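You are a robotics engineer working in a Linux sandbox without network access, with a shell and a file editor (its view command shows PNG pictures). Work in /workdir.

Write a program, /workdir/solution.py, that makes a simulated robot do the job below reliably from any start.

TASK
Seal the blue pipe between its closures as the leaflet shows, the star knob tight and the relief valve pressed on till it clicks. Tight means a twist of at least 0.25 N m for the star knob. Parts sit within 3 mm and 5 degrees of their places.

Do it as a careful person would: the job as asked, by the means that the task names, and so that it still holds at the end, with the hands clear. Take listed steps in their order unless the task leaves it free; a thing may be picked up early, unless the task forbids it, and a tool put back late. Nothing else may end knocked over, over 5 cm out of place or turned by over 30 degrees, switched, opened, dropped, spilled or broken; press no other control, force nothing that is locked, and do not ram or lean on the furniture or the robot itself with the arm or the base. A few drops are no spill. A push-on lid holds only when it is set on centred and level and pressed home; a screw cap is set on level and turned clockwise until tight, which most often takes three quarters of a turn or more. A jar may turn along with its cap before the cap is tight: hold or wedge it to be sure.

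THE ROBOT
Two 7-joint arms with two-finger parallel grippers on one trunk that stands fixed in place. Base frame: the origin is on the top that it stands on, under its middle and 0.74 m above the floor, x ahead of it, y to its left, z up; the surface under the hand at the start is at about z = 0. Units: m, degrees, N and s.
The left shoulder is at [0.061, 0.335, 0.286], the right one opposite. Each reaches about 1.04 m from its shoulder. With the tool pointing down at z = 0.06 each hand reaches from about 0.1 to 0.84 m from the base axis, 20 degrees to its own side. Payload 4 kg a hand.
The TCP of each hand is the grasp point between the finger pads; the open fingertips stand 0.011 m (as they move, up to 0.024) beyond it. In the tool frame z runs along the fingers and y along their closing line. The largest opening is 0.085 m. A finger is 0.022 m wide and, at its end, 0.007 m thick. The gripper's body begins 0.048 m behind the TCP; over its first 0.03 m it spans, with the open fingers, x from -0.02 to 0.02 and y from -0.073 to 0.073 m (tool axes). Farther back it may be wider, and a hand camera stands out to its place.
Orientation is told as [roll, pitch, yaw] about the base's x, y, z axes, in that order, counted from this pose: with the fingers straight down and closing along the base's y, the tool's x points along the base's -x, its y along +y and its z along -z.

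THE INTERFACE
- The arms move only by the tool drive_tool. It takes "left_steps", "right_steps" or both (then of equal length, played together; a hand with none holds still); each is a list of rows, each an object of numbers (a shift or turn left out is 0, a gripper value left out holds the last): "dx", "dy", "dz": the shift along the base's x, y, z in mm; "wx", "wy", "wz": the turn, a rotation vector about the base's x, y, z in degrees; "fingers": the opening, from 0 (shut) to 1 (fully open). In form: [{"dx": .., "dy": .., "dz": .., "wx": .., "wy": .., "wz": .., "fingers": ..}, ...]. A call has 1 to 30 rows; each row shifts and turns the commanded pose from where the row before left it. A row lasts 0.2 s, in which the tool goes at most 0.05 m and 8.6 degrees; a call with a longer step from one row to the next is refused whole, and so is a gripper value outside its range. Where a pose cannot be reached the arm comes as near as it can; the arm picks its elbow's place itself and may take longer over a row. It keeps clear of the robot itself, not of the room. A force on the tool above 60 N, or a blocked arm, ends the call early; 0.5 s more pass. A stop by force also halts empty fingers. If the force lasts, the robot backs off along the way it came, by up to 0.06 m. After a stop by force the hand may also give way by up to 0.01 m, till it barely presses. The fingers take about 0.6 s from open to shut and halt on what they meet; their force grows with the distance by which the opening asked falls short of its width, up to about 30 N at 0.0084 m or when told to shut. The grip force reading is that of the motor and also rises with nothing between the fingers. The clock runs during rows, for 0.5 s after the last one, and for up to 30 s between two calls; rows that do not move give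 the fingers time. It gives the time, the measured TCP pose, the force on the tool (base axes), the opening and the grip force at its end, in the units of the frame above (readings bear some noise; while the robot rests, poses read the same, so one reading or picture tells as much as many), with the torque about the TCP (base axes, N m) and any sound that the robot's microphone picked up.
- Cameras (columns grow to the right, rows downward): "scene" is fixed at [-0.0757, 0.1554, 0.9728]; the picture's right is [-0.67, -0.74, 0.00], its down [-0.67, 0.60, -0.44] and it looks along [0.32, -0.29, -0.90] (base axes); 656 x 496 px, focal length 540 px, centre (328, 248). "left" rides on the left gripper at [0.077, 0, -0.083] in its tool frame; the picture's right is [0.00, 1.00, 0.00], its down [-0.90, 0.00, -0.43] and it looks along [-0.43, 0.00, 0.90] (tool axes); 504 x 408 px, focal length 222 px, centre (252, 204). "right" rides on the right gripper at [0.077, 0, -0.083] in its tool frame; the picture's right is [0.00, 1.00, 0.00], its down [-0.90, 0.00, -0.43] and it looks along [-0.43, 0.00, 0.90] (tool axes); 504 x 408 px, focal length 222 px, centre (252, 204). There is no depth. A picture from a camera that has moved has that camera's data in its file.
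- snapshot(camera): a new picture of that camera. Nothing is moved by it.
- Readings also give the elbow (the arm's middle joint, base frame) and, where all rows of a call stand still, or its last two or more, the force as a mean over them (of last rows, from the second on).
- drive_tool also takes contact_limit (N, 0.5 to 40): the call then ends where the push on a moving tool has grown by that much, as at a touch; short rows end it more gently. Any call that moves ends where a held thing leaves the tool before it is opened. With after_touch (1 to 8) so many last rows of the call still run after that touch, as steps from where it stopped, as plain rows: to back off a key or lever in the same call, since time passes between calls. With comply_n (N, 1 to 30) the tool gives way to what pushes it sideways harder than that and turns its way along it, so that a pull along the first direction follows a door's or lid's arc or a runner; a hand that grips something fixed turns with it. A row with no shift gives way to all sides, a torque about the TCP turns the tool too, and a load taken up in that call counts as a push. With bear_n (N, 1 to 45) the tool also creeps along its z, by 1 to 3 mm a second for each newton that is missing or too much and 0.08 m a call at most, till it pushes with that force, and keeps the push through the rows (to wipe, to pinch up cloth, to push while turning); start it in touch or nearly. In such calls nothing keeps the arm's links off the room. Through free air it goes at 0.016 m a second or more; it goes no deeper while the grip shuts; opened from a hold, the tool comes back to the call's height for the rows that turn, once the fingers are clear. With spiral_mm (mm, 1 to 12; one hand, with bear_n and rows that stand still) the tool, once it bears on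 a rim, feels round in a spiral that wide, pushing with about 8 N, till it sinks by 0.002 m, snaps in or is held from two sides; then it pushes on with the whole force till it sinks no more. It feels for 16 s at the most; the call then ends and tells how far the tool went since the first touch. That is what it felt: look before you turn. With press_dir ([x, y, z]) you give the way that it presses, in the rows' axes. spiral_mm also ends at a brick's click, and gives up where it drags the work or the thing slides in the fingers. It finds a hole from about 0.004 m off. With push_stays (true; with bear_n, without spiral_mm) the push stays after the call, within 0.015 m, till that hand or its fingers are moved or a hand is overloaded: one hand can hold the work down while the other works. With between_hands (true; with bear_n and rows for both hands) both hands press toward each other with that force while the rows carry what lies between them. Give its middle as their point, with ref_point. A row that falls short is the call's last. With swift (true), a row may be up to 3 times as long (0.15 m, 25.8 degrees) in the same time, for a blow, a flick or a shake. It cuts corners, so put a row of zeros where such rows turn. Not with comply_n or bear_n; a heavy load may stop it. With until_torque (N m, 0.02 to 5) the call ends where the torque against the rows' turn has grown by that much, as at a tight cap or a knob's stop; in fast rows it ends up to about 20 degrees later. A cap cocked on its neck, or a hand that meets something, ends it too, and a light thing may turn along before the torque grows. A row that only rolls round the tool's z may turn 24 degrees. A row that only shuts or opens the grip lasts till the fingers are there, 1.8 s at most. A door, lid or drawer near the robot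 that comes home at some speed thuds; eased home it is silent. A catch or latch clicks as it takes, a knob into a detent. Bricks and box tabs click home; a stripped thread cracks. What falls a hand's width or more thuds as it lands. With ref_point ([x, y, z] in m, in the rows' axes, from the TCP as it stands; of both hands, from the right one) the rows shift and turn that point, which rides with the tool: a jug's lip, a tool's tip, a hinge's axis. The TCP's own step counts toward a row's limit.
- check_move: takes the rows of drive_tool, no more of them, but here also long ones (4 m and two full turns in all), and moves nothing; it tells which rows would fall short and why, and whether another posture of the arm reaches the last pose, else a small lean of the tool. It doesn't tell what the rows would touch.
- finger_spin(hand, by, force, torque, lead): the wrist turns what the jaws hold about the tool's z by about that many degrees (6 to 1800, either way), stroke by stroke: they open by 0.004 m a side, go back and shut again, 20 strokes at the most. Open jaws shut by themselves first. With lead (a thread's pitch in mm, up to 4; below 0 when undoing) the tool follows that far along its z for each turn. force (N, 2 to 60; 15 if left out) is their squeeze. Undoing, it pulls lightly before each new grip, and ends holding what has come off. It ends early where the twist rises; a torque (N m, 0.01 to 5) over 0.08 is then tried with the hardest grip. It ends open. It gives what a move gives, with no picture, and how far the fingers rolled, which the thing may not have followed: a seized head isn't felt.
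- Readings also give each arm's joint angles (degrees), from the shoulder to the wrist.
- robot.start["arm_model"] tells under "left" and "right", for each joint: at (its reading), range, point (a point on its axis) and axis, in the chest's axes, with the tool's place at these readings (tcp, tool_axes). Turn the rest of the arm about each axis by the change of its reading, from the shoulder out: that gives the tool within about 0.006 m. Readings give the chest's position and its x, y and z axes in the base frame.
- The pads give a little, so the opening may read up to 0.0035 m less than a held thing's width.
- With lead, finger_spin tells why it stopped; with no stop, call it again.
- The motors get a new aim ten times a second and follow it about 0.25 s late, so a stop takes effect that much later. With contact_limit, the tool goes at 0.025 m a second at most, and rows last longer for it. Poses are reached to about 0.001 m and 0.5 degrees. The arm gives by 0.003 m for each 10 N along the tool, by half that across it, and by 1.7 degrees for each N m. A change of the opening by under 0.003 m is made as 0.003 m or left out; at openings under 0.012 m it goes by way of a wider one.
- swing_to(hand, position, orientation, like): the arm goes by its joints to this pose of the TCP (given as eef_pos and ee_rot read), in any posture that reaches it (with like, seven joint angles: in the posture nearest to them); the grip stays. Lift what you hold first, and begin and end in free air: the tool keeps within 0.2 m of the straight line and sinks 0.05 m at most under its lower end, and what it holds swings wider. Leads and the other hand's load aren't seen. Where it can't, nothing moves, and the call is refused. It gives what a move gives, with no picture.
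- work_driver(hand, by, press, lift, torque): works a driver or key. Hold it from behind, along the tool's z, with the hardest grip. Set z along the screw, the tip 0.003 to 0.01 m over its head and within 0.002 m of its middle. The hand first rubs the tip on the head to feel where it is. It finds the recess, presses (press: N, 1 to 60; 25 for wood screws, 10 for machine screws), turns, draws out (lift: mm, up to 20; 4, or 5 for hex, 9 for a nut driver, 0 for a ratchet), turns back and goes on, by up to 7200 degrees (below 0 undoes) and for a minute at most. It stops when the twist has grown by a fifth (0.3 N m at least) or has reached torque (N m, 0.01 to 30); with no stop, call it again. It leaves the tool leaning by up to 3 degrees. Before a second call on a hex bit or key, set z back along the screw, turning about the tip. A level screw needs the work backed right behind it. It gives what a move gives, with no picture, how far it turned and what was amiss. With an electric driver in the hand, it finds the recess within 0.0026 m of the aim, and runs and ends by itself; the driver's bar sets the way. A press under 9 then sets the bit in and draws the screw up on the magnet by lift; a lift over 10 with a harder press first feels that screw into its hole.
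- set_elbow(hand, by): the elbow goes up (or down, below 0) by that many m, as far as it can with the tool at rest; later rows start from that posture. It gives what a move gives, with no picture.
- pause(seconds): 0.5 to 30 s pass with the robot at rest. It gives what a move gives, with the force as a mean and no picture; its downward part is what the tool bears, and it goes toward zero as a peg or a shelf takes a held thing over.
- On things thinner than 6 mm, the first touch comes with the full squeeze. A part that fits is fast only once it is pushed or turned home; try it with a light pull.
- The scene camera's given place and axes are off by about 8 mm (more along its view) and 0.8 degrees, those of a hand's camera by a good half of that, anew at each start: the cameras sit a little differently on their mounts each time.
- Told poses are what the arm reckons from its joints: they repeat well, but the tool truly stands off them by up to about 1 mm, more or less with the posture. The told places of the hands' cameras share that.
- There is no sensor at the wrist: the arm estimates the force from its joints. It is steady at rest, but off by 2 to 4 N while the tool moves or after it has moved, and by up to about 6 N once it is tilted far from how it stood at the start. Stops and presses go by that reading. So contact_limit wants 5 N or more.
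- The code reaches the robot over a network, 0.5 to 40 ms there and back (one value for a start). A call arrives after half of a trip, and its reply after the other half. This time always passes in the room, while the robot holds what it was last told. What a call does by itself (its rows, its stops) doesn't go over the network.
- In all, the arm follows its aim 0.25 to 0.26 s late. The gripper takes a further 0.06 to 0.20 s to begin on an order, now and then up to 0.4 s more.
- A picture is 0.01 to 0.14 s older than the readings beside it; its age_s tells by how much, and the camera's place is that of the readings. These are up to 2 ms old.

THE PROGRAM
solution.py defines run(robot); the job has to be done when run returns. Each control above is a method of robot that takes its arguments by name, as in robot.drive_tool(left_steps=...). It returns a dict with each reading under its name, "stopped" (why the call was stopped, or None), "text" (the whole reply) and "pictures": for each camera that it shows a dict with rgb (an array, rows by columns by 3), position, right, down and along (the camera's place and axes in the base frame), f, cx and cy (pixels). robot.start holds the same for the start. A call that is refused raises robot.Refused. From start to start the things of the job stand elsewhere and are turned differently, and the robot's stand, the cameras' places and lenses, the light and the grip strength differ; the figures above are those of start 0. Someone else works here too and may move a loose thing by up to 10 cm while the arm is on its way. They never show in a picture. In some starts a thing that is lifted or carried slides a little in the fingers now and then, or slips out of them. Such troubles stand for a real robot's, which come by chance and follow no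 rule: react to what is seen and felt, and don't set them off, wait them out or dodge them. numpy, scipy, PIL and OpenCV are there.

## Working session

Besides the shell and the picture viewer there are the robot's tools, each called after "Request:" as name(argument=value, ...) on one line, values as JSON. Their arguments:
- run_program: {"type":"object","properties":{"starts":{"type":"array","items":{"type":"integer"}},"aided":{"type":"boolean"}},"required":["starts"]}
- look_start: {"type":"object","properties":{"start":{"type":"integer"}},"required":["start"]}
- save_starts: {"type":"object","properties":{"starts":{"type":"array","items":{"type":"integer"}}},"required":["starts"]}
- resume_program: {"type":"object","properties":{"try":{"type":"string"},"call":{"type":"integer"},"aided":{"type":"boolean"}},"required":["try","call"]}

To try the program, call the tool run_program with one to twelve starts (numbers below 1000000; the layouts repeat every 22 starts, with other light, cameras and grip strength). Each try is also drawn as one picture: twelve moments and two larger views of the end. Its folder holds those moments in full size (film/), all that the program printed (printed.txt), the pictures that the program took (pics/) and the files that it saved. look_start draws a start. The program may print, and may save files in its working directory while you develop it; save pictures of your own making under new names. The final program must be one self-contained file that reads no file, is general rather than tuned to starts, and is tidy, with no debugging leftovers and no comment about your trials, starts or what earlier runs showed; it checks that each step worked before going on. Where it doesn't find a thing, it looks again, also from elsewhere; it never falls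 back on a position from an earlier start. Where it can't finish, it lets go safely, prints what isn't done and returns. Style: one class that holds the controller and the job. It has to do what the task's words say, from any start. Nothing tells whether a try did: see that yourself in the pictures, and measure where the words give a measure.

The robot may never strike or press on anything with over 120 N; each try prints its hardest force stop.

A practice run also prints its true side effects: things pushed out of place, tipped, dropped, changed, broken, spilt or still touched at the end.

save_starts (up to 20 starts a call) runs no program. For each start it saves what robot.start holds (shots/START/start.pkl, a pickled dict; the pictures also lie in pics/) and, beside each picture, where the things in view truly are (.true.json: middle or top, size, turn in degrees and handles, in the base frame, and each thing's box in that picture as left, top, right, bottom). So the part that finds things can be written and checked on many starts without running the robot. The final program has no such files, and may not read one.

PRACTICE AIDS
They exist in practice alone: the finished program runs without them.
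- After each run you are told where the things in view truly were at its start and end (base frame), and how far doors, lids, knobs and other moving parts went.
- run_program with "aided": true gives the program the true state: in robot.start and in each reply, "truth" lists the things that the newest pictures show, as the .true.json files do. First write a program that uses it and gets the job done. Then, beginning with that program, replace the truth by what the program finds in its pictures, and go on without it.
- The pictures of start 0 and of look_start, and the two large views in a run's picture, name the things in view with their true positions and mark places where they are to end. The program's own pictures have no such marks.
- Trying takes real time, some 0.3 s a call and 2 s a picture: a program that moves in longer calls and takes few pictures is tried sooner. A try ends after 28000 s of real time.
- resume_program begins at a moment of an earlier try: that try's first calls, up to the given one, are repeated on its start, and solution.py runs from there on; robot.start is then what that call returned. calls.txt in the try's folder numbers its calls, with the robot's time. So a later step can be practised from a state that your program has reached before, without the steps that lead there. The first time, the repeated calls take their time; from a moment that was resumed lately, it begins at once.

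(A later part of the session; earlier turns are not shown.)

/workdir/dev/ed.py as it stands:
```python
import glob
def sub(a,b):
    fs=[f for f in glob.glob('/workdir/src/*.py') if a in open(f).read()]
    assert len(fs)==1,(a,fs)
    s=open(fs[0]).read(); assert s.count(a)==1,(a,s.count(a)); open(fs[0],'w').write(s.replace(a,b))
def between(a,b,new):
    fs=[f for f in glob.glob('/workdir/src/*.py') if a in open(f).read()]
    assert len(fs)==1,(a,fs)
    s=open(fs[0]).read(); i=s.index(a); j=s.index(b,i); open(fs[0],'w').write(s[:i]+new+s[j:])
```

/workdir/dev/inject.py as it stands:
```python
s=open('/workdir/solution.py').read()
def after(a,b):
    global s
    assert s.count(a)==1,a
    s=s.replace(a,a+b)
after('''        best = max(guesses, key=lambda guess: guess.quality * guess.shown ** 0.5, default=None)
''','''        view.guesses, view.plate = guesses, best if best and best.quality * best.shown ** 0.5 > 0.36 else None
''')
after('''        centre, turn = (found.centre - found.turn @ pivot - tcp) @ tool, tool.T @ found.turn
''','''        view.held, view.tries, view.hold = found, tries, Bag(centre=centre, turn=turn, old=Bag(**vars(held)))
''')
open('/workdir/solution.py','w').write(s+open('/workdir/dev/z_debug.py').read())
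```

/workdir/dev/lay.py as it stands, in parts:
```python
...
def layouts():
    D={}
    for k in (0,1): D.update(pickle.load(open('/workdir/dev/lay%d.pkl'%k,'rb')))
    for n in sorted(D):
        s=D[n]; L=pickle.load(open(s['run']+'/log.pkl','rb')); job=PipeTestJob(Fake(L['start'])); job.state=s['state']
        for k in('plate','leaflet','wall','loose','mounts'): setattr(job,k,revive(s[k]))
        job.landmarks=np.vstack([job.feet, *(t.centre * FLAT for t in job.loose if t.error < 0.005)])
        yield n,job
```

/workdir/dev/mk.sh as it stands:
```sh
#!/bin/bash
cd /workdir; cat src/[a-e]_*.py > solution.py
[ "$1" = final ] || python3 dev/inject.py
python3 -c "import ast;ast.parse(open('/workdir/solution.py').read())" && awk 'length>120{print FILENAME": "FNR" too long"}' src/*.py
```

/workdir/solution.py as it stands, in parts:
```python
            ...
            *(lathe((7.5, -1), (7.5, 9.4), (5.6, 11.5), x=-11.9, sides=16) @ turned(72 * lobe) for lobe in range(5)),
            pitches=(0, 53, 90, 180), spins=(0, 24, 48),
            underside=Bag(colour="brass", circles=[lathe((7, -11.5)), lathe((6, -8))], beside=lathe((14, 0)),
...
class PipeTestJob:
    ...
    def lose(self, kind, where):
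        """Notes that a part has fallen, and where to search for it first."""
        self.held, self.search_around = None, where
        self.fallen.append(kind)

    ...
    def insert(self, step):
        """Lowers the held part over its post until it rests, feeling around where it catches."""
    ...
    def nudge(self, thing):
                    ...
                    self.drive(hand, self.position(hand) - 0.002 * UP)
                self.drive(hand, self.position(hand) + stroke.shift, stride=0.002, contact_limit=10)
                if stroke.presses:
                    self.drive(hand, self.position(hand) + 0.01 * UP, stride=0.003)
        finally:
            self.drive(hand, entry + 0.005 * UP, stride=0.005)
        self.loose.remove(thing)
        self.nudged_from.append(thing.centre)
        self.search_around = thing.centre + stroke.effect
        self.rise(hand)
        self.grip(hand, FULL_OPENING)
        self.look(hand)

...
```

```bash
cd /workdir; python3 - <<'EOF'
import sys; sys.path.insert(0,'/workdir/dev')
from ed import *
sub('pitches=(0, 53, 90, 180)','pitches=(0, 45, 90, 180)')
sub('''        self.search_around = thing.centre + stroke.effect
''','''        self.lose(thing.kind, thing.centre + stroke.effect)
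''')
sub('"""Notes that a part has fallen, and where to search for it first."""','"""Notes that a part has fallen or may have tipped, and where to search for it first."""')
EOF
dev/mk.sh final; diff /tmp/solution_046.py solution.py; wc -l solution.py
```

```text
107,108c107,109
< TRUNK = [((0, 0, 0), (0, 0, 0.02), 0.06), ((-0.09, 0, 0.09), (0.055, 0, 0.09), 0.036),
<          ((0, 0, 0.1), (-0.165, 0, 0.71), 0.03), ((-0.13, -0.07, 0.82), (-0.13, 0.07, 0.82), 0.09)]
---
> BRACKET = ((-0.095, 0, 0.095), (0.052, 0, 0.095), 0.032)
> TRUNK = [((0, 0, 0), (0, 0, 0.025), 0.051), BRACKET, ((0, 0, 0.1), (-0.165, 0, 0.71), 0.03),
>          ((-0.13, -0.07, 0.82), (-0.13, 0.07, 0.82), 0.09)]
180c181
<             pitches=(0, 53, 90, 180), spins=(0, 24, 48),
---
>             pitches=(0, 45, 90, 180), spins=(0, 24, 48),
182a184
> VALVE_CAP = lathe((9.5, 10), (10.8, 11.3), (10.8, 18.7), (9.5, 20))
184,185c186,188
<              lathe((8.7, -10), (8.7, 14)), lathe((9.5, 10), (10.8, 11.3), (10.8, 18.7), (9.5, 20)),
<              pitches=(0, 90, 180), usual=2)
---
>              lathe((8.7, -10), (8.7, 14)), VALVE_CAP, pitches=(0, 90, 180), usual=2)
> # Seen from the cap, the valve's sleeve mirrors the bench, and the valve seems to end at the sleeve's dark shoulder.
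> VALVE_TO_SHOULDER = body("dark", lathe((10.5, -6), (8.7, -4), (8.7, 14)), VALVE_CAP)
229a233
> PUSHES = ((0.008, 0.055), (0.008, 0.095), (0.04, 0.125))  # The fingertips' run-up, and their whole way.
254c258
<          task("filler core", CORE, ROD, foot=20, width=21, low=98, deep=8),
---
>          task("filler core", CORE, ROD, foot=20, width=21, low=98, deep=8, sunk=16),
307a312,323
> def pushing(start, shift, run_up, cost):
>     """A stroke of the fingertips against a part's side. They come down at its start, counted from the part's middle."""
>     return Bag(presses=False, starts=[start], shift=shift, effect=shift - run_up * unit(shift), entry=start,
>                sweep=shift, cost=cost)
> 
> 
> def pressing(starts, shift, cost):
>     """Strokes over a part's top. The fingertips come down where they end, so that they get in under an overhang."""
>     entry = starts[-1] + shift
>     return Bag(presses=True, starts=starts, shift=shift, effect=shift, entry=entry, sweep=starts[0] - entry, cost=cost)
> 
> 
517a534,542
> def averaged(new, old):
>     """A new sighting of the base plate, drawn toward the old one if they agree on where the nipple is."""
>     if old and np.linalg.norm(new.centre - old.centre + NIPPLE.x * (new.turn - old.turn)[:, 0]) < 0.005:
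>         share = new.error ** 2 / (new.error ** 2 + old.error ** 2)
>         new.centre = new.centre + share * (old.centre - new.centre)
>         new.turn = turned(heading((new.turn + share * (old.turn - new.turn))[:, 0]))
>     return new
> 
> 
892c917
<                 self.plate = best
---
>                 self.plate = averaged(best, self.plate)
1030c1055
<         """Notes that a part has fallen, and where to search for it first."""
---
>         """Notes that a part has fallen or may have tipped, and where to search for it first."""
1375c1400
<                   for shape in kind.bodies]
---
>                   for shape in kind.bodies + [VALVE_TO_SHOULDER] * (kind is VALVE)]
1439a1465,1471
>     def arrived(self, step):
>         """Whether the held part has stopped where it rests. One that stands proud may be on or beside its post."""
>         above = self.foot_height() - step.rest
>         if step.rest == step.foot or step.kind is VALVE and self.clicked:
>             return above < 0.004
>         return abs(above) < 0.002
> 
1456c1488
<             if self.foot_height() < step.rest + 0.004:
---
>             if self.arrived(step):
1458c1490,1492
<             self.drive(hand, self.position(hand) + 0.012 * UP, stride=0.005)
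---
>             self.drive(hand, self.position(hand) + max(step.rest + 0.018 - self.foot_height(), 0.012) * UP,
>                        stride=0.005)
>         self.held.setbacks += 1
1580a1615
>         feet.append(lambda points: from_segment(points, *BRACKET[:2]) - BRACKET[2])
1612,1613c1647,1648
<     def strokes(self, thing):
<         """The strokes of the shut fingertips that move a part toward free room, their starts counted from its middle.
---
>     def strokes(self, thing, way):
>         """The strokes of the shut fingertips that move a part this way.
1615c1650,1651
<         A slender part that lies is rolled, and any other is pushed at its foot, one on its rim rather so that it tips.
---
>         A slender part that lies is rolled. Any other is pushed at its foot, one on its rim rather so that it tips,
>         and as a last resort a flat one is dragged by its top.
1618,1635c1654,1681
<         on_side, crest = abs(axis[2]) < 0.5, corners[:, 2].max()
<         rolls = on_side and kind.slender
<         for yaw in (90, 270) if rolls else range(0, 360, 20):
<             way = turned(heading(axis) + yaw)[:, 0]
<             shift = way * (0.022 if rolls else 0.055)
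<             line = thing.centre + np.linspace(0, 0.8, 5)[:, None] * shift
<             room = self.room(line, thing)
<             if rolls:
<                 starts = [(crest + 0.01) * UP + along * kind.length * axis - 0.004 * way for along in (0, 0.3, -0.3)]
<             else:
<                 behind = ((corners @ way).min() - 0.016) * way
<                 floor = PLATE_TOP * (wedge(self.plate, PLATE_FACES[:4])(line + behind).min() < 0.014)
<                 height = max(floor + 0.005 - thing.centre[2], 0.003 if on_side else -1)
<                 starts = [behind + height * UP] * int(height < crest - 0.004)
<             if np.all(room > np.minimum(room[0], kind.radius) - 0.002):
<                 cost = 3 * np.exp(-room[-1] / 0.04).sum() + 10 * on_side * abs(np.cross(axis, way)[2])
<                 cost += sum(6 * np.exp(-((line[-1] - spot) ** 2).sum() / 0.03 ** 2) for spot in self.nudged_from)
<                 yield from (Bag(start=start, shift=shift, rolls=rolls, cost=cost) for start in starts)
---
>         on_side, crest, across = abs(axis[2]) < 0.5, corners[:, 2].max(), abs(np.cross(axis, way)[2])
>         above = (crest + 0.01) * UP
>         if on_side and kind.slender:
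>             for along in (0, 0.3, -0.3) if across > 0.999 else ():
>                 start = above + along * kind.length * axis - 0.004 * way
>                 yield pressing([start, start + 0.011 * way], 0.022 * way, cost=0)
>             return
>         for run_up, length in PUSHES:
>             start = ((corners @ way).min() - 0.008 - run_up) * way
>             track = thing.centre + start + np.linspace(0, length, 8)[:, None] * way
>             floor = PLATE_TOP * (wedge(self.plate, PLATE_FACES[:4])(track).min() < 0.014)
>             height = max(floor + 0.005 - thing.centre[2], 0.003 if on_side else -1)
>             if height < crest - 0.004:
>                 yield pushing(start + height * UP, length * way, run_up, cost=10 * length + 10 * on_side * across)
>         if not (kind.slender or lies(thing.turn)):
>             yield pressing([above], 0.05 * way, cost=5)
> 
>     def helpful_strokes(self, thing):
>         """The strokes that take a part toward free room, and not back to where it was nudged from."""
>         for way in turned(heading(thing.turn[:, 2]) + np.arange(0, 360, 18))[:, :, 0]:
>             for stroke in self.strokes(thing, way):
>                 line = thing.centre + np.linspace(0, 1, 6)[:, None] * stroke.effect
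>                 room = self.room(line, thing)
>                 if np.all(room > np.minimum(room[0], thing.kind.radius) - 0.002):
>                     stroke.cost += 3 * np.exp(-room[-1] / 0.04).sum()
>                     for spot in self.nudged_from:
>                         stroke.cost += 6 * np.exp(-((line[-1] - spot) ** 2).sum() / 0.03 ** 2)
>                     yield stroke
1639,1640c1685,1686
<         obstacles, itself, options = self.surroundings(thing), (bulk(thing), WITH_PADS), []
<         for stroke, hand in product(self.strokes(thing), HANDS):
---
>         obstacles, itself, options = self.surroundings(thing), [(bulk(thing), WITH_PADS)], []
>         for stroke, hand in product(self.helpful_strokes(thing), HANDS):
1643,1644c1689,1690
<             starts = [thing.centre + stroke.start - rotation @ toe(rotation, 0.007) for rotation in rotations]
<             for way in self.approaches(hand, np.array(starts), rotations, CRUISE, 0, [*obstacles, itself]):
---
>             entries = [thing.centre + stroke.entry - rotation @ toe(rotation, 0.007) for rotation in rotations]
>             for way in self.approaches(hand, np.array(entries), rotations, CRUISE, 0, obstacles + itself):
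1645a1692
>                 way.obstacles = obstacles + itself * stroke.presses
1648c1695
<                      if self.clearance(way.hand, way.path[0], way.stroke.shift, 0, obstacles, False) > 0.003), None)
---
>                      if self.clearance(way.hand, way.path[0], way.stroke.sweep, 0, way.obstacles, False) > 0.003), None)
1662,1664c1709,1712
<             position = thing.centre + stroke.start - rotation @ toe(rotation, 0.007)
<             self.check_way(hand, position, 0, self.surroundings(thing))
<             if self.drive(hand, position + height * UP, rotation, **({} if height else {"contact_limit": 8})):
---
>             origin = thing.centre - rotation @ toe(rotation, 0.007)
>             entry = origin + stroke.entry
>             self.check_way(hand, entry, 0, self.surroundings(thing))
>             if self.drive(hand, entry + height * UP, rotation, **({} if height else {"contact_limit": 8})):
1666,1673c1714,1725
<         for start in (position, position + stroke.shift / 2)[:1 + stroke.rolls]:
<             self.check_way(hand, start + stroke.shift, 0, self.surroundings(thing))
<             self.settle(hand, start, rotation)
<             if stroke.rolls:
<                 self.drive(hand, start - 0.014 * UP, stride=0.002, contact_limit=5)
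<                 self.drive(hand, self.position(hand) - 0.002 * UP)
<             self.drive(hand, self.position(hand) + stroke.shift, stride=0.002, contact_limit=10)
<             self.drive(hand, self.position(hand) + 0.01 * UP - 0.2 * stroke.shift * (not stroke.rolls), stride=0.003)
---
>         self.check_way(hand, entry + stroke.sweep, 0, self.surroundings(thing))
>         try:
>             for start in origin + stroke.starts:
>                 self.settle(hand, start, rotation)
>                 if stroke.presses:
>                     self.drive(hand, start - 0.014 * UP, stride=0.002, contact_limit=5)
>                     self.drive(hand, self.position(hand) - 0.002 * UP)
>                 self.drive(hand, self.position(hand) + stroke.shift, stride=0.002, contact_limit=10)
>                 if stroke.presses:
>                     self.drive(hand, self.position(hand) + 0.01 * UP, stride=0.003)
>         finally:
>             self.drive(hand, entry + 0.005 * UP, stride=0.005)
1676,1677c1728
<         self.search_around = thing.centre + stroke.shift
<         self.drive(hand, position + 0.03 * UP)
---
>         self.lose(thing.kind, thing.centre + stroke.effect)
1925 solution.py
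```

Request:
run_program(starts=[111,112,113,114,115,116,117,118,119,120,121])

```text
start 111: the program ran to its end; ended at 648 s after 272 calls; force stops 0; side effects: none; picture: runs/055_start111/film.png
truly, at the start (base frame, m): bottom closure middle [0.179, 0.08, 0.094], turned 104.0 degrees; pipe seal middle [0.166, 0.234, 0.008], turned -52.0 degrees; filler core middle [0.267, 0.328, 0.065], turned -75.0 degrees; test pipe middle [0.185, 0.314, 0.06], turned -52.0 degrees; pipe seal middle [0.204, -0.081, 0.008], turned -112.0 degrees; top closure middle [0.126, -0.164, 0.01], turned -18.0 degrees; star knob middle [0.332, -0.086, 0.012], turned -75.0 degrees; relief valve middle [0.246, -0.163, 0.011], turned 29.0 degrees; leaflet middle [0.51, 0.09, 0.133], turned -99.0 degrees; core peg middle [0.267, 0.328, 0.016], turned -75.0 degrees; reagent bottle middle [0.59, -0.34, 0.078], turned -105.0 degrees
truly, at the end (base frame, m): bottom closure middle [0.18, 0.08, 0.094], turned 104.0 degrees; pipe seal middle [0.185, 0.058, 0.028], turned -22.0 degrees; test pipe middle [0.185, 0.057, 0.088], turned -37.0 degrees; pipe seal middle [0.185, 0.058, 0.148], turned -113.0 degrees; top closure middle [0.185, 0.058, 0.162], turned -53.0 degrees; star knob middle [0.185, 0.058, 0.183], turned -84.0 degrees; relief valve middle [0.166, 0.136, 0.048], turned 30.0 degrees; leaflet middle [0.51, 0.09, 0.133], turned -99.0 degrees; core peg middle [0.267, 0.328, 0.016], turned -75.0 degrees
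Setback: the seal is not where it was
Setback: the top closure slipped out of the hand
The pipe is sealed, the star knob is tight and the relief valve is on.

start 112: the program ran to its end; ended at 644 s after 271 calls; force stops 0; side effects: none; picture: runs/055_start112/film.png
truly, at the start (base frame, m): bottom closure middle [0.209, 0.013, 0.094], turned -110.0 degrees; pipe seal middle [0.029, 0.245, 0.008], turned 88.0 degrees; filler core middle [0.053, 0.139, 0.065], turned -82.0 degrees; test pipe middle [0.163, 0.208, 0.06], turned 48.0 degrees; pipe seal middle [0.079, -0.102, 0.008], turned -110.0 degrees; top closure middle [-0.008, -0.205, 0.01], turned -102.0 degrees; star knob middle [0.242, -0.171, 0.012], turned -91.0 degrees; relief valve middle [0.147, -0.269, 0.02], turned -102.0 degrees; reagent bottle middle [0.54, -0.39, 0.078], turned -105.0 degrees; leaflet middle [0.416, -0.059, 0.133], turned -97.0 degrees; retain box middle [0.54, -0.57, 0.038], turned -93.0 degrees
truly, at the end (base frame, m): bottom closure middle [0.208, 0.013, 0.094], turned -110.0 degrees; pipe seal middle [0.216, 0.034, 0.028], turned -77.0 degrees; test pipe middle [0.216, 0.034, 0.088], turned -42.0 degrees; pipe seal middle [0.216, 0.034, 0.148], turned -75.0 degrees; top closure middle [0.216, 0.034, 0.162], turned 18.0 degrees; star knob middle [0.216, 0.034, 0.183], turned -128.0 degrees; relief valve middle [0.189, -0.041, 0.048], turned 79.0 degrees
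Setback: the relief valve slipped out of the hand
Setback: the relief valve slipped out of the hand
The pipe is sealed, the star knob is tight and the relief valve is on.

start 113: the program ran to its end; ended at 823 s after 390 calls; force stops 0; side effects: none; picture: runs/055_start113/film.png
truly, at the start (base frame, m): bottom closure middle [0.27, -0.331, 0.094], turned 102.0 degrees; pipe seal middle [0.142, -0.236, 0.008], turned -107.0 degrees; filler core middle [0.175, -0.117, 0.065], turned -59.0 degrees; test pipe middle [0.059, -0.143, 0.06], turned -29.0 degrees; pipe seal middle [0.36, -0.502, 0.008], turned -64.0 degrees; top closure middle [0.417, -0.557, 0.01], turned -21.0 degrees; star knob middle [0.426, -0.392, 0.012], turned -25.0 degrees; relief valve middle [0.439, -0.47, 0.011], turned 23.0 degrees; leaflet middle [0.431, -0.103, 0.133], turned -35.0 degrees; core peg middle [0.175, -0.117, 0.016], turned -59.0 degrees
truly, at the end (base frame, m): bottom closure middle [0.27, -0.331, 0.094], turned 102.0 degrees; pipe seal middle [0.274, -0.352, 0.028], turned -4.0 degrees; test pipe middle [0.274, -0.352, 0.088], turned 92.0 degrees; pipe seal middle [0.275, -0.352, 0.148], turned -50.0 degrees; top closure middle [0.275, -0.353, 0.162], turned -101.0 degrees; star knob middle [0.275, -0.353, 0.183], turned -43.0 degrees; relief valve middle [0.259, -0.275, 0.048], turned 57.0 degrees; core peg middle [0.174, -0.119, 0.016], turned -58.0 degrees; leaflet middle [0.416, -0.101, 0.133], turned -30.0 degrees
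Setback: the seal is not where it was
Setback: the seal slipped out of the hand
Setback: the pipe slipped out of the hand
Setback: the top closure is not where it was
Setback: the top closure slipped out of the hand
Setback: the top closure slipped out of the hand
Setback: the top closure slipped out of the hand
Setback: the relief valve slipped out of the hand
The pipe is sealed, the star knob is tight and the relief valve is on.

start 114: the program ran to its end; ended at 592 s after 251 calls; force stops 0; side effects: none; picture: runs/055_start114/film.png
truly, at the start (base frame, m): bottom closure middle [0.145, -0.063, 0.094], turned -101.0 degrees; pipe seal middle [0.055, 0.118, 0.008], turned 10.0 degrees; filler core middle [0.265, 0.109, 0.065], turned -69.0 degrees; test pipe middle [0.163, 0.187, 0.06], turned -89.0 degrees; pipe seal middle [0.003, -0.163, 0.008], turned -103.0 degrees; top closure middle [0.165, -0.39, 0.01], turned -113.0 degrees; star knob middle [0.2, -0.26, 0.012], turned 99.0 degrees; relief valve middle [0.355, -0.338, 0.011], turned -138.0 degrees; reagent bottle middle [0.59, -0.54, 0.078], turned -105.0 degrees; leaflet middle [0.477, 0.038, 0.133], turned -76.0 degrees; retain box middle [0.59, -0.72, 0.038], turned -93.0 degrees; core peg middle [0.265, 0.109, 0.016], turned -69.0 degrees
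truly, at the end (base frame, m): bottom closure middle [0.145, -0.063, 0.094], turned -101.0 degrees; pipe seal middle [0.149, -0.041, 0.028], turned 28.0 degrees; test pipe middle [0.149, -0.04, 0.088], turned 31.0 degrees; top closure middle [0.149, -0.041, 0.162], turned -83.0 degrees; star knob middle [0.149, -0.041, 0.183], turned 54.0 degrees; relief valve middle [0.134, -0.119, 0.048], turned -16.0 degrees; leaflet middle [0.477, 0.038, 0.133], turned -76.0 degrees; core peg middle [0.265, 0.108, 0.016], turned -69.0 degrees; reagent bottle middle [0.59, -0.54, 0.078], turned -105.0 degrees
The pipe is sealed, the star knob is tight and the relief valve is on.

start 115: the program ran to its end; ended at 582 s after 239 calls; force stops 0; side effects: none; picture: runs/055_start115/film.png
truly, at the start (base frame, m): bottom closure middle [0.172, 0.024, 0.094], turned -76.0 degrees; pipe seal middle [0.035, 0.15, 0.008], turned -109.0 degrees; filler core middle [0.221, 0.171, 0.065], turned -86.0 degrees; test pipe middle [0.158, 0.341, 0.06], turned -49.0 degrees; pipe seal middle [0.058, -0.095, 0.008], turned -60.0 degrees; top closure middle [0.011, -0.196, 0.01], turned 5.0 degrees; star knob middle [0.3, -0.117, 0.012], turned -115.0 degrees; relief valve middle [0.136, -0.115, 0.011], turned 151.0 degrees; leaflet middle [0.43, 0.18, 0.133], turned -102.0 degrees; core peg middle [0.221, 0.171, 0.016], turned -86.0 degrees; reagent bottle middle [0.54, -0.39, 0.078], turned -105.0 degrees
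truly, at the end (base frame, m): bottom closure middle [0.172, 0.025, 0.094], turned -76.0 degrees; pipe seal middle [0.167, 0.045, 0.028], turned -126.0 degrees; test pipe middle [0.167, 0.045, 0.088], turned -34.0 degrees; top closure middle [0.167, 0.046, 0.162], turned 110.0 degrees; star knob middle [0.167, 0.046, 0.183], turned -169.0 degrees; relief valve middle [0.186, -0.032, 0.048], turned -45.0 degrees; leaflet middle [0.43, 0.18, 0.133], turned -102.0 degrees; reagent bottle middle [0.54, -0.39, 0.078], turned -105.0 degrees; core peg middle [0.221, 0.171, 0.016], turned -86.0 degrees; retain box middle [0.54, -0.57, 0.038], turned -93.0 degrees
The pipe is sealed, the star knob is tight and the relief valve is on.

start 116: the program ran to its end; ended at 621 s after 249 calls; force stops 0; side effects: none; picture: runs/055_start116/film.png
truly, at the start (base frame, m): bottom closure middle [0.193, 0.079, 0.094], turned -68.0 degrees; pipe seal middle [0.04, 0.133, 0.008], turned 25.0 degrees; filler core middle [0.246, 0.294, 0.065], turned -119.0 degrees; test pipe middle [0.233, 0.401, 0.06], turned 28.0 degrees; pipe seal middle [0.145, -0.093, 0.008], turned -112.0 degrees; top closure middle [0.13, -0.168, 0.01], turned -104.0 degrees; star knob middle [0.242, -0.108, 0.012], turned -99.0 degrees; relief valve middle [0.335, -0.104, 0.011], turned 68.0 degrees; leaflet middle [0.471, 0.124, 0.133], turned -89.0 degrees; reagent bottle middle [0.59, -0.34, 0.078], turned -105.0 degrees; core peg middle [0.246, 0.294, 0.016], turned -119.0 degrees
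truly, at the end (base frame, m): bottom closure middle [0.193, 0.079, 0.094], turned -68.0 degrees; pipe seal middle [0.184, 0.099, 0.028], turned 16.0 degrees; test pipe middle [0.184, 0.099, 0.088], turned 72.0 degrees; top closure middle [0.185, 0.1, 0.162], turned -89.0 degrees; star knob middle [0.185, 0.1, 0.183], turned -124.0 degrees; relief valve middle [0.215, 0.026, 0.048], turned -46.0 degrees; leaflet middle [0.471, 0.124, 0.133], turned -89.0 degrees; core peg middle [0.246, 0.293, 0.016], turned -119.0 degrees; reagent bottle middle [0.59, -0.34, 0.078], turned -105.0 degrees
Setback: the seal slipped out of the hand
The pipe is sealed, the star knob is tight and the relief valve is on.

start 117: the program ran to its end; ended at 820 s after 360 calls; force stops 0; side effects: none; picture: runs/055_start117/film.png
truly, at the start (base frame, m): bottom closure middle [0.157, -0.199, 0.094], turned -91.0 degrees; filler core middle [0.191, 0.059, 0.065], turned -129.0 degrees; test pipe middle [0.174, -0.045, 0.06], turned 45.0 degrees; pipe seal middle [0.008, -0.227, 0.008], turned -100.0 degrees; top closure middle [0.059, -0.438, 0.01], turned -87.0 degrees; star knob middle [0.269, -0.273, 0.012], turned -147.0 degrees; relief valve middle [0.198, -0.394, 0.011], turned -70.0 degrees; reagent bottle middle [0.54, -0.59, 0.078], turned -105.0 degrees; leaflet middle [0.464, -0.266, 0.133], turned -102.0 degrees; retain box middle [0.54, -0.77, 0.038], turned -93.0 degrees
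truly, at the end (base frame, m): bottom closure middle [0.158, -0.199, 0.094], turned -91.0 degrees; pipe seal middle [0.158, -0.178, 0.028], turned 103.0 degrees; test pipe middle [0.158, -0.177, 0.088], turned 30.0 degrees; top closure middle [0.158, -0.177, 0.162], turned 18.0 degrees; star knob middle [0.158, -0.177, 0.183], turned 175.0 degrees; relief valve middle [0.133, -0.413, 0.011], turned 123.0 degrees
Setback: the grip on the seal failed
Setback: the relief valve is not where it was
Setback: it found no way there; nothing moved
Setback: it found no way there; nothing moved
Setback: it found no way there; nothing moved
Setback: it found no way there; nothing moved
Setback: it found no way there; nothing moved
Setback: it found no way there; nothing moved
Setback: it found no way there; nothing moved
Not done: relief valve

start 118: the program ran to its end; ended at 547 s after 214 calls; force stops 0; side effects: none; picture: runs/055_start118/film.png
truly, at the start (base frame, m): bottom closure middle [0.265, -0.132, 0.094], turned -154.0 degrees; pipe seal middle [0.223, 0.007, 0.008], turned 155.0 degrees; filler core middle [0.14, 0.079, 0.065], turned -103.0 degrees; test pipe middle [0.089, 0.216, 0.06], turned -115.0 degrees; pipe seal middle [0.039, -0.196, 0.008], turned -97.0 degrees; top closure middle [0.182, -0.377, 0.01], turned -54.0 degrees; star knob middle [0.263, -0.258, 0.012], turned -111.0 degrees; relief valve middle [0.179, -0.262, 0.02], turned -86.0 degrees; leaflet middle [0.482, -0.092, 0.133], turned -87.0 degrees; reagent bottle middle [0.59, -0.54, 0.078], turned -105.0 degrees; retain box middle [0.59, -0.72, 0.038], turned -93.0 degrees
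truly, at the end (base frame, m): bottom closure middle [0.265, -0.131, 0.094], turned -154.0 degrees; pipe seal middle [0.285, -0.121, 0.028], turned -166.0 degrees; test pipe middle [0.284, -0.121, 0.088], turned 83.0 degrees; pipe seal middle [0.285, -0.122, 0.148], turned -84.0 degrees; top closure middle [0.285, -0.122, 0.162], turned -53.0 degrees; star knob middle [0.285, -0.122, 0.183], turned -124.0 degrees; relief valve middle [0.214, -0.157, 0.048], turned 60.0 degrees; core peg middle [0.14, 0.079, 0.016], turned -103.0 degrees; leaflet middle [0.482, -0.092, 0.133], turned -87.0 degrees
The pipe is sealed, the star knob is tight and the relief valve is on.

start 119: the program ran to its end; ended at 662 s after 294 calls; force stops 0; side effects: none; picture: runs/055_start119/film.png
truly, at the start (base frame, m): bottom closure middle [0.201, -0.037, 0.094], turned -73.0 degrees; pipe seal middle [0.146, 0.215, 0.008], turned -68.0 degrees; filler core middle [0.275, 0.179, 0.065], turned -82.0 degrees; test pipe middle [0.168, 0.318, 0.06], turned -110.0 degrees; pipe seal middle [0.085, -0.16, 0.008], turned -77.0 degrees; top closure middle [0.165, -0.265, 0.01], turned -115.0 degrees; star knob middle [0.183, -0.167, 0.012], turned -65.0 degrees; relief valve middle [0.328, -0.145, 0.011], turned 148.0 degrees; leaflet middle [0.491, 0.04, 0.133], turned -96.0 degrees; reagent bottle middle [0.59, -0.44, 0.078], turned -105.0 degrees; retain box middle [0.59, -0.62, 0.038], turned -93.0 degrees; core peg middle [0.275, 0.179, 0.016], turned -82.0 degrees
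truly, at the end (base frame, m): bottom closure middle [0.2, -0.037, 0.094], turned -73.0 degrees; pipe seal middle [0.195, -0.016, 0.028], turned 7.0 degrees; test pipe middle [0.195, -0.016, 0.088], turned -65.0 degrees; top closure middle [0.195, -0.017, 0.162], turned -153.0 degrees; star knob middle [0.194, -0.016, 0.183], turned -96.0 degrees; relief valve middle [0.217, -0.093, 0.048], turned -90.0 degrees; reagent bottle middle [0.59, -0.44, 0.078], turned -105.0 degrees; core peg middle [0.275, 0.179, 0.016], turned -82.0 degrees; leaflet middle [0.491, 0.04, 0.133], turned -96.0 degrees
Setback: the filler core does not go into its place
Setback: the relief valve is not where it was
The pipe is sealed, the star knob is tight and the relief valve is on.

start 120: the program ran to its end; ended at 527 s after 204 calls; force stops 0; side effects: none; picture: runs/055_start120/film.png
truly, at the start (base frame, m): bottom closure middle [0.274, -0.294, 0.094], turned 7.0 degrees; pipe seal middle [0.122, -0.256, 0.008], turned -41.0 degrees; filler core middle [0.281, -0.09, 0.065], turned -51.0 degrees; test pipe middle [0.045, -0.168, 0.06], turned 35.0 degrees; pipe seal middle [0.295, -0.475, 0.008], turned -62.0 degrees; top closure middle [0.399, -0.545, 0.01], turned -73.0 degrees; star knob middle [0.475, -0.302, 0.012], turned -58.0 degrees; relief valve middle [0.382, -0.394, 0.02], turned -33.0 degrees; core peg middle [0.281, -0.09, 0.016], turned -51.0 degrees; leaflet middle [0.587, -0.17, 0.133], turned -39.0 degrees
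truly, at the end (base frame, m): bottom closure middle [0.274, -0.294, 0.094], turned 7.0 degrees; pipe seal middle [0.253, -0.296, 0.028], turned -29.0 degrees; filler core middle [0.252, -0.296, 0.077], turned -35.0 degrees; test pipe middle [0.253, -0.296, 0.088], turned 65.0 degrees; top closure middle [0.253, -0.297, 0.162], turned -89.0 degrees; star knob middle [0.252, -0.297, 0.183], turned -89.0 degrees; relief valve middle [0.332, -0.288, 0.048], turned -2.0 degrees; leaflet middle [0.587, -0.17, 0.133], turned -39.0 degrees; core peg middle [0.281, -0.09, 0.016], turned -51.0 degrees
The pipe is sealed, the star knob is tight and the relief valve is on.

start 121: the program ran to its end; ended at 782 s after 350 calls; force stops 0; side effects: none; picture: runs/055_start121/film.png
truly, at the start (base frame, m): bottom closure middle [0.19, -0.122, 0.094], turned -115.0 degrees; pipe seal middle [0.047, -0.105, 0.008], turned -98.0 degrees; filler core middle [0.092, 0.066, 0.065], turned -95.0 degrees; test pipe middle [-0.01, 0.1, 0.06], turned -163.0 degrees; pipe seal middle [0.149, -0.288, 0.008], turned -120.0 degrees; top closure middle [0.06, -0.442, 0.01], turned -120.0 degrees; star knob middle [0.174, -0.368, 0.012], turned -85.0 degrees; relief valve middle [0.178, -0.455, 0.011], turned 29.0 degrees; leaflet middle [0.401, -0.188, 0.133], turned -95.0 degrees; reagent bottle middle [0.54, -0.59, 0.078], turned -105.0 degrees; core peg middle [0.092, 0.066, 0.016], turned -95.0 degrees; retain box middle [0.54, -0.77, 0.038], turned -93.0 degrees
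truly, at the end (base frame, m): bottom closure middle [0.19, -0.122, 0.094], turned -115.0 degrees; pipe seal middle [0.199, -0.102, 0.028], turned 91.0 degrees; test pipe middle [0.199, -0.101, 0.088], turned -88.0 degrees; top closure middle [0.2, -0.101, 0.162], turned -45.0 degrees; star knob middle [0.199, -0.102, 0.183], turned 57.0 degrees; relief valve middle [0.166, -0.174, 0.048], turned -44.0 degrees; leaflet middle [0.401, -0.188, 0.133], turned -95.0 degrees; core peg middle [0.092, 0.066, 0.016], turned -95.0 degrees
Setback: the seal slipped out of the hand
Setback: the filler core slipped out of the hand
The pipe is sealed, the star knob is tight and the relief valve is on.
```

```bash
cd /workdir; cp solution.py /tmp/solution_055.py; rm -rf /tmp/src_055; cp -r src /tmp/src_055; wc -l solution.py src/*.py; cat runs/055_start117/printed.txt; ls runs/055_start117; wc -l runs/055_start117/calls.txt
```

```text
  1925 solution.py
   658 src/a_head.py
   132 src/b_robot.py
   185 src/c_see.py
   290 src/d_move.py
   660 src/e_job.py
  3850 total
Setback: the grip on the seal failed
Setback: the relief valve is not where it was
Setback: it found no way there; nothing moved
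Setback: it found no way there; nothing moved
Setback: it found no way there; nothing moved
Setback: it found no way there; nothing moved
Setback: it found no way there; nothing moved
Setback: it found no way there; nothing moved
Setback: it found no way there; nothing moved
Not done: relief valve
calls.txt
film
film.png
pics
printed.txt
solution.py
342 runs/055_start117/calls.txt
```

```bash
cd /workdir; cat src/d_move.py
```

```text
    # Clearance

    def fixtures(self):
        """What rises above the loose things. Until the leaflet is found, only the arms' first room counts as free."""
        if not self.leaflet:
            return [lambda points: -self.first_room(points), lambda points: points[..., 2] - 0.23]
        leaflet = wedge(self.leaflet, LEAFLET_FACES)
        return [lambda points: leaflet(points) - self.leaflet.error, self.from_wall]

    def depth(self, points):
        """How far in front of the wall's line the points are."""
        return (self.wall.centre - points) @ self.wall.turn[:, 1]

    def along_wall(self, points, values):
        """For each point, the value that belongs to its stretch of the wall."""
        return np.interp((points - self.wall.centre) @ self.wall.turn[:, 0], STRIP_STOPS, values)

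    def from_wall(self, points):
        """The distance from the wall, whose line may be 4 degrees off unless the bench was seen right up to it."""
        limits = np.maximum(self.wall.bare_to, -0.01 - 0.07 * np.abs(STRIP_STOPS))
        return self.depth(points) + self.along_wall(points, limits)

    def strip(self):
        """The distance from those stretches of the strip along the wall that have not been seen bare."""
        whole, cluttered = wedge(self.wall, STRIP_FACES), STRIP_STOPS[self.wall.bare_to < -0.05]
        aside = np.abs(STRIP_STOPS[:, None] - cluttered).min(1)
        return lambda points: np.maximum(whole(points), self.along_wall(points, aside))

    def surroundings(self, thing=None):
        """What the hand may meet low over the bench, apart from the thing that it goes for, and with which balls."""
        obstacles = [(lambda points: points[..., 2], WITHOUT_PADS)]
        obstacles += [(bulk(other, min(other.error, 0.01)), WITH_PADS) for other in self.loose if other is not thing]
        obstacles += [(drum(peg.centre, UP, PIN.radius + min(peg.error, 0.01), PIN.length), WITH_PADS)
                      for peg in self.loose if peg.kind is PEG]
        if self.wall:
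            obstacles.append((self.strip() if thing else wedge(self.wall, STRIP_FACES), WITHOUT_PADS))
        if self.plate:
            balls, beside = WITH_PADS if thing else WITHOUT_PADS, thing and not on_plate(self.plate, thing.centre)
            obstacles.append((wedge(self.plate, PLATE_FACES), WITH_PADS if beside else WITHOUT_PADS))
            obstacles += [(drum(self.on_post(post, 0), UP, post.radius, 2 * post.top), balls) for post in (ROD, NIPPLE)]
            obstacles += [(drum(self.place(step).centre, UP, step.kind.radius, step.kind.length), balls)
                          for step in self.seated]
        return obstacles

    def gaps(self, hand, joints, width, obstacles, both_arms=True):
        """For each row of joint angles, the least gap to each obstacle, each fixture and each part of the robot.

        Without both arms, the other one counts only as far as it cannot make way.
        """
        centres, radii = self.balls(hand, joints, width)
        gaps = [distance(centres[:, which]) - radii[which] for distance, which in obstacles]
        gaps += [distance(centres) - radii for distance in self.fixtures()]
        gaps += [from_segment(centres, start, end) - radii - radius - 0.007 for start, end, radius in TRUNK]
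        gaps += [from_segment(centres[:, 9:], arm.shoulder * FLAT, arm.shoulder) - radii[9:] - 0.059
                 for arm in self.arms.values()]
        gaps.append(from_segment(centres[:, 13:], self.arms[hand].shoulder, centres[:, :1]) - radii[13:] - 0.055)
        other = self.body_of(OTHER[hand]) if both_arms else (self.arms[OTHER[hand]].shoulder + [0.06 * UP], 0.06)
        gaps.append(self.apart(centres, radii, *other) - 0.025)
        return np.stack([gap.min(1) for gap in gaps], 1)

    def body_of(self, hand):
        centres, radii = self.balls(hand, self.joints(hand)[None], self.width(hand))
        return centres[0], radii

    @staticmethod
    def apart(centres, radii, others, sizes):
        """The gap from each ball to the nearest of the others."""
        squares = (centres ** 2).sum(-1)[..., None] + (others ** 2).sum(-1) - 2 * centres @ others.T
        return (np.sqrt(np.maximum(squares, 0)) - sizes).min(-1) - radii

    def airway(self, hand, joints, both_arms=True):
        """The gaps for an arm that has to stay above everything loose."""
        clutter = (lambda points: points[..., 2] - CLUTTER, slice(7, None))
        return self.gaps(hand, joints, self.width(hand), [clutter], both_arms)

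    # Moving

    def lose(self, kind, where):
        """Notes that a part has fallen or may have tipped, and where to search for it first."""
        self.held, self.search_around = None, where
        self.fallen.append(kind)

    def call(self, control, **arguments):
        """Runs a control and tells whether it was stopped. A part that has left the hand is a setback."""
        self.state = getattr(self.robot, control)(**arguments)
        self.clicked |= any(sound in self.state["text"] for sound in ("snap", "click"))
        held = self.held
        if held and (self.width(held.hand) < held.width - 0.008 or self.grip_force(held.hand) < 0.25 * held.force):
            self.lose(held.kind, self.position(held.hand))
            raise Setback("the %s slipped out of the hand" % held.kind.name)
        return bool(self.state["stopped"])

    def drive(self, hand, position, rotation=None, stride=0.03, **options):
        """Moves the tool on a straight line, and tells whether it was stopped."""
        shift, turn = position - self.position(hand), np.zeros(3)
        if rotation is not None:
            turn = Rotation.from_matrix(rotation @ self.rotation(hand).T).as_rotvec(degrees=True)
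        count = min(30, int(max(np.linalg.norm(shift) / stride, np.linalg.norm(turn) / 6)) + 1)
        row = dict(zip(("dx", "dy", "dz", "wx", "wy", "wz"), (np.append(1000 * shift, turn) / count).tolist()))
        return self.call("drive_tool", **{hand + "_steps": [row] * count}, **options)

    def settle(self, hand, position, rotation):
        """Corrects the tool's pose until it is within a millimetre."""
        for _ in range(3):
            twist = Rotation.from_matrix(rotation @ self.rotation(hand).T).magnitude()
            if np.linalg.norm(position - self.position(hand)) + 0.05 * twist < 0.001:
                return
            if self.drive(hand, position, rotation):
                raise Setback(self.state["stopped"])
        if np.linalg.norm(position - self.position(hand)) > 0.003:
            raise Setback("the %s hand does not get to its place" % hand)

    def grip(self, hand, width):
        self.call("drive_tool", **{hand + "_steps": [{"fingers": min(width / FULL_OPENING, 1.0)}]})

    def clearance(self, hand, joints, shift, width, obstacles, both_arms=True):
        """The least gap on a straight shift of the tool from these joint angles, or -1 if the arm cannot make it."""
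        path, room = self.track(self.arms[hand], joints[None], shift)
        return self.gaps(hand, path[0, 1:], width, obstacles, both_arms).min() if room[0] > 0.01 else -1

    def dead_end(self, hand, reason):
        """A setback after which the arm shuns its present posture."""
        self.dead_ends[hand].append(self.joints(hand))
        return Setback(reason)

    def check_way(self, hand, position, width, obstacles):
        """Makes sure that the arm can shift the tool straight to this place."""
        if self.clearance(hand, self.joints(hand), position - self.position(hand), width, obstacles) < 0:
            raise self.dead_end(hand, "something is in the way of the %s hand" % hand)

    def rise(self, hand):
        """Lifts the hand and its load straight up until they are above everything loose."""
        centres, radii = self.body_of(hand)
        lack = CRUISE - (centres[14:, 2] - radii[14:]).min()
        if lack > 0.004:
            self.drive(hand, self.position(hand) + lack * UP, stride=0.02)

    def route(self, hand, goal):
        """Joint angles to go through on the way to the goal, from two random trees that grow toward each other.

        A gap may be as narrow as at one of the ends; a gap to the room has to widen on the way from there.
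        """
        arm, start = self.arms[hand], self.joints(hand)
        ends = np.array([start, goal])
        at_ends = self.airway(hand, ends)
        growth = 0.04 * (np.arange(at_ends.shape[1]) <= len(self.fixtures()))

        def free_share(one, other):
            shares = np.linspace(0, 1, int(np.abs(other - one) @ LEVERS / 0.02) + 2)
            joints = one + shares[:, None] * (other - one)
            away = np.abs(joints[:, None] - ends) @ LEVERS
            needed = np.minimum(0.025, (at_ends - 0.004 + growth * away[..., None]).min(1))
            blocked = np.any(self.airway(hand, joints) < needed, 1)
            return shares[max(blocked.argmax() - 2, 0)] if blocked.any() else 1.0

        def grow(tree, target):
            parent = min(tree, key=lambda path: np.abs(path[-1] - target) @ LEVERS)
            share = free_share(parent[-1], target)
            if share > 0:
                tree.append(parent + [parent[-1] + share * (target - parent[-1])])
            return share

        if free_share(start, goal) == 1:
            return [start, goal]
        trees = [[start]], [[goal]]
        for attempt in range(400):
            spread = np.array([0.7, 0.4, 0.5, 0.5, 0.5, 0.5, 0.8]) * min(0.4 + attempt / 60, 1.6)
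            target = start + self.random.random() * (goal - start) + spread * self.random.normal(size=7)
            target = np.clip(target, arm.low + 0.1, arm.high - 0.1)
            target[3] = max(target[3], 0.5)
            if grow(trees[attempt % 2], target) and grow(trees[1 - attempt % 2], trees[attempt % 2][-1][-1]) == 1:
                break
        else:
            raise NoWay("there is no free way for the %s arm" % hand)
        path = trees[0][-1] + trees[1][-1][-2::-1]
        for _ in range(30):
            i, j = sorted(self.random.choice(len(path) - 1, 2, replace=False))
            cut = [path[k] + self.random.random() * (path[k + 1] - path[k]) for k in (i, j)]
            if free_share(*cut) == 1:
                path = path[:i + 1] + cut + path[j + 1:]
        kept = [0]
        while kept[-1] < len(path) - 1:
            kept.append(next(k for k in range(len(path) - 1, kept[-1], -1)
                             if k == kept[-1] + 1 or free_share(path[kept[-1]], path[k]) == 1))
        return [path[k] for k in kept]

    def swing(self, hand, start, goal):
        """Goes from one posture to the next, in pieces short enough for the arm to accept."""
        tcp, tool = self.forward(self.arms[hand], np.linspace(start, goal, 9))[:2]
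        span, sag = np.abs(goal - start).max(), tcp[[0, -1], 2].min() - tcp[:, 2].min()
        if span < 1.6 and sag < 0.02 and from_segment(tcp, tcp[0], tcp[-1]).max() < 0.08:
            angles = Rotation.from_matrix(tool[-1] @ FINGERS_DOWN).as_euler("xyz", degrees=True)
            try:
                if self.call("swing_to", hand=hand, position=tcp[-1].tolist(), orientation=angles.tolist(),
                             like=np.degrees(goal).tolist()):
                    raise Setback(self.state["stopped"])
                return
            except self.robot.Refused as refusal:
                if span < 0.3:
                    raise NoWay(str(refusal)) from refusal
        self.swing(hand, start, (start + goal) / 2)
        self.swing(hand, (start + goal) / 2, goal)

    def travel(self, hand, goal):
        """Takes the arm to these joint angles, above everything loose."""
        self.rise(hand)
        try:
            path = self.route(hand, goal)
            for start, end in zip(path, path[1:]):
                self.swing(hand, start, end)
        except NoWay:
            self.dead_ends[hand].append(goal)
            raise

    def make_way(self, hand, centres, radii):
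        """Takes an arm away from these balls, if it is near them."""
        def gap(joints):
            return self.apart(*self.balls(hand, joints, self.width(hand)), centres, radii).min(1)

        now = self.joints(hand)
        if gap(now[None])[0] > 0.08:
            return
        grid = np.meshgrid(np.arange(-150, 151, 15), [-15, 0, 20], [25, 45, 70, 95])
        turn, lean, bend = (np.radians(angles).ravel() for angles in grid)
        joints = np.stack([turn, lean, 0 * turn, bend, 0 * turn, np.minimum(np.pi - lean - bend, 1.7),
                           np.full(len(turn), np.clip(now[6], -2.8, 2.8))], 1)
        gaps = self.airway(hand, joints)
        joints = joints[(gaps[:, :-1].min(1) > 0.025) & (gaps[:, -1] > min(self.airway(hand, now[None])[0, -1], 0.025))]
        if len(joints):
            self.travel(hand, joints[(np.abs(joints - now) @ LEVERS - 20 * np.minimum(gap(joints), 0.14)).argmin()])

    def clear_way(self, hand, joints, width, sight=()):
        """Takes the other arm away from these postures and from points that the camera has to see through."""
        centres, radii = self.balls(hand, joints, width)
        self.make_way(OTHER[hand], np.vstack([*centres, *sight]), np.append(np.tile(radii, len(joints)),
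                                                                            np.zeros(len(sight))))

    # Searching

    def look_at(self, target, distance):
        """Looks at a spot with whichever hand gets there most easily, from a place not used before."""
        yaws, tilts = np.meshgrid(np.arange(0, 360, 20) + 20 * self.random.random(), (-15, 0, 15, 30, 45))
        rotations, options = pointing(yaws.ravel(), tilts.ravel()), []
        for hand, mount in self.mounts.items():
            eyes = target - distance * rotations @ mount.axes[2]
            joints, index = self.postures(self.arms[hand], eyes - rotations @ mount.origin, rotations)
            if len(joints):
                eyes, gaps = eyes[index], self.airway(hand, joints)
                centres, radii = self.balls(hand, joints, self.width(hand))
                hidden = (from_segment(centres[:, :14], eyes[:, None], target) - radii[:14]).min(1) < 0.03
                costs = np.abs(joints - self.joints(hand)) @ LEVERS + (gaps[:, -1] < 0.02) + 2 * hidden
                costs += 3 * bool(self.held and self.held.hand == hand) + 4 * (1 - unit(eyes - target)[:, 2])
                for earlier in self.viewpoints[-6:]:
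                    costs += 2 * np.exp(-((eyes - earlier) ** 2).sum(1) / (0.3 * distance) ** 2)
                options += [Bag(cost=costs[i], hand=hand, joints=joints[i], eye=eyes[i])
                            for i in np.flatnonzero(gaps[:, :-1].min(1) > 0.025)]
        for best in sorted(options, key=lambda option: option.cost)[:12:6]:
            with suppress(NoWay):
                self.viewpoints.append(best.eye)
                self.clear_way(best.hand, best.joints[None], self.width(best.hand), np.linspace(best.eye, target, 6))
                self.travel(best.hand, best.joints)
                return self.look(best.hand)
        return self.look("scene")

    def survey(self, kinds):
        """Looks about until the leaflet, the plate and the parts of these kinds have all been seen from near."""
        spots = block(np.arange(-800, 801, 50), np.arange(-900, 901, 50), 0)
        unseen = np.exp(-((spots - self.search_around * FLAT) ** 2).sum(1) / 0.35 ** 2) + 0.01
        for attempt in range(18):
            things = [self.leaflet, self.plate]
            for kind in kinds:
                things += (self.believed(kind) + [None] * kind.count)[:self.missing(kind)]
            vague = [thing for thing in things if thing and thing.error > (0.02 if thing is self.leaflet else 0.004)]
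            if vague and attempt < 14:
                aim = vague[attempt % len(vague)]
                self.look_at(aim.centre, 0.5 if aim is self.leaflet else 0.4)
                self.loose = [thing for thing in self.loose if thing is not aim]
                if self.plate is aim and attempt > 2:
                    self.plate = None
            elif all(things):
                return
            else:
                likely = unseen * [self.on_bench(spot) for spot in spots]
                near = np.linalg.norm(spots[:, None] - spots, axis=2) < 0.17
                target = spots[(near @ likely).argmax()]
                view = self.look_at(target, 0.45)
                away = np.linalg.norm(spots - target, axis=1)
                unseen *= np.where(visible(view, spots) & (away < 0.3), 0.1, np.where(away < 0.17, 0.5, 1))
                self.look("scene")
```

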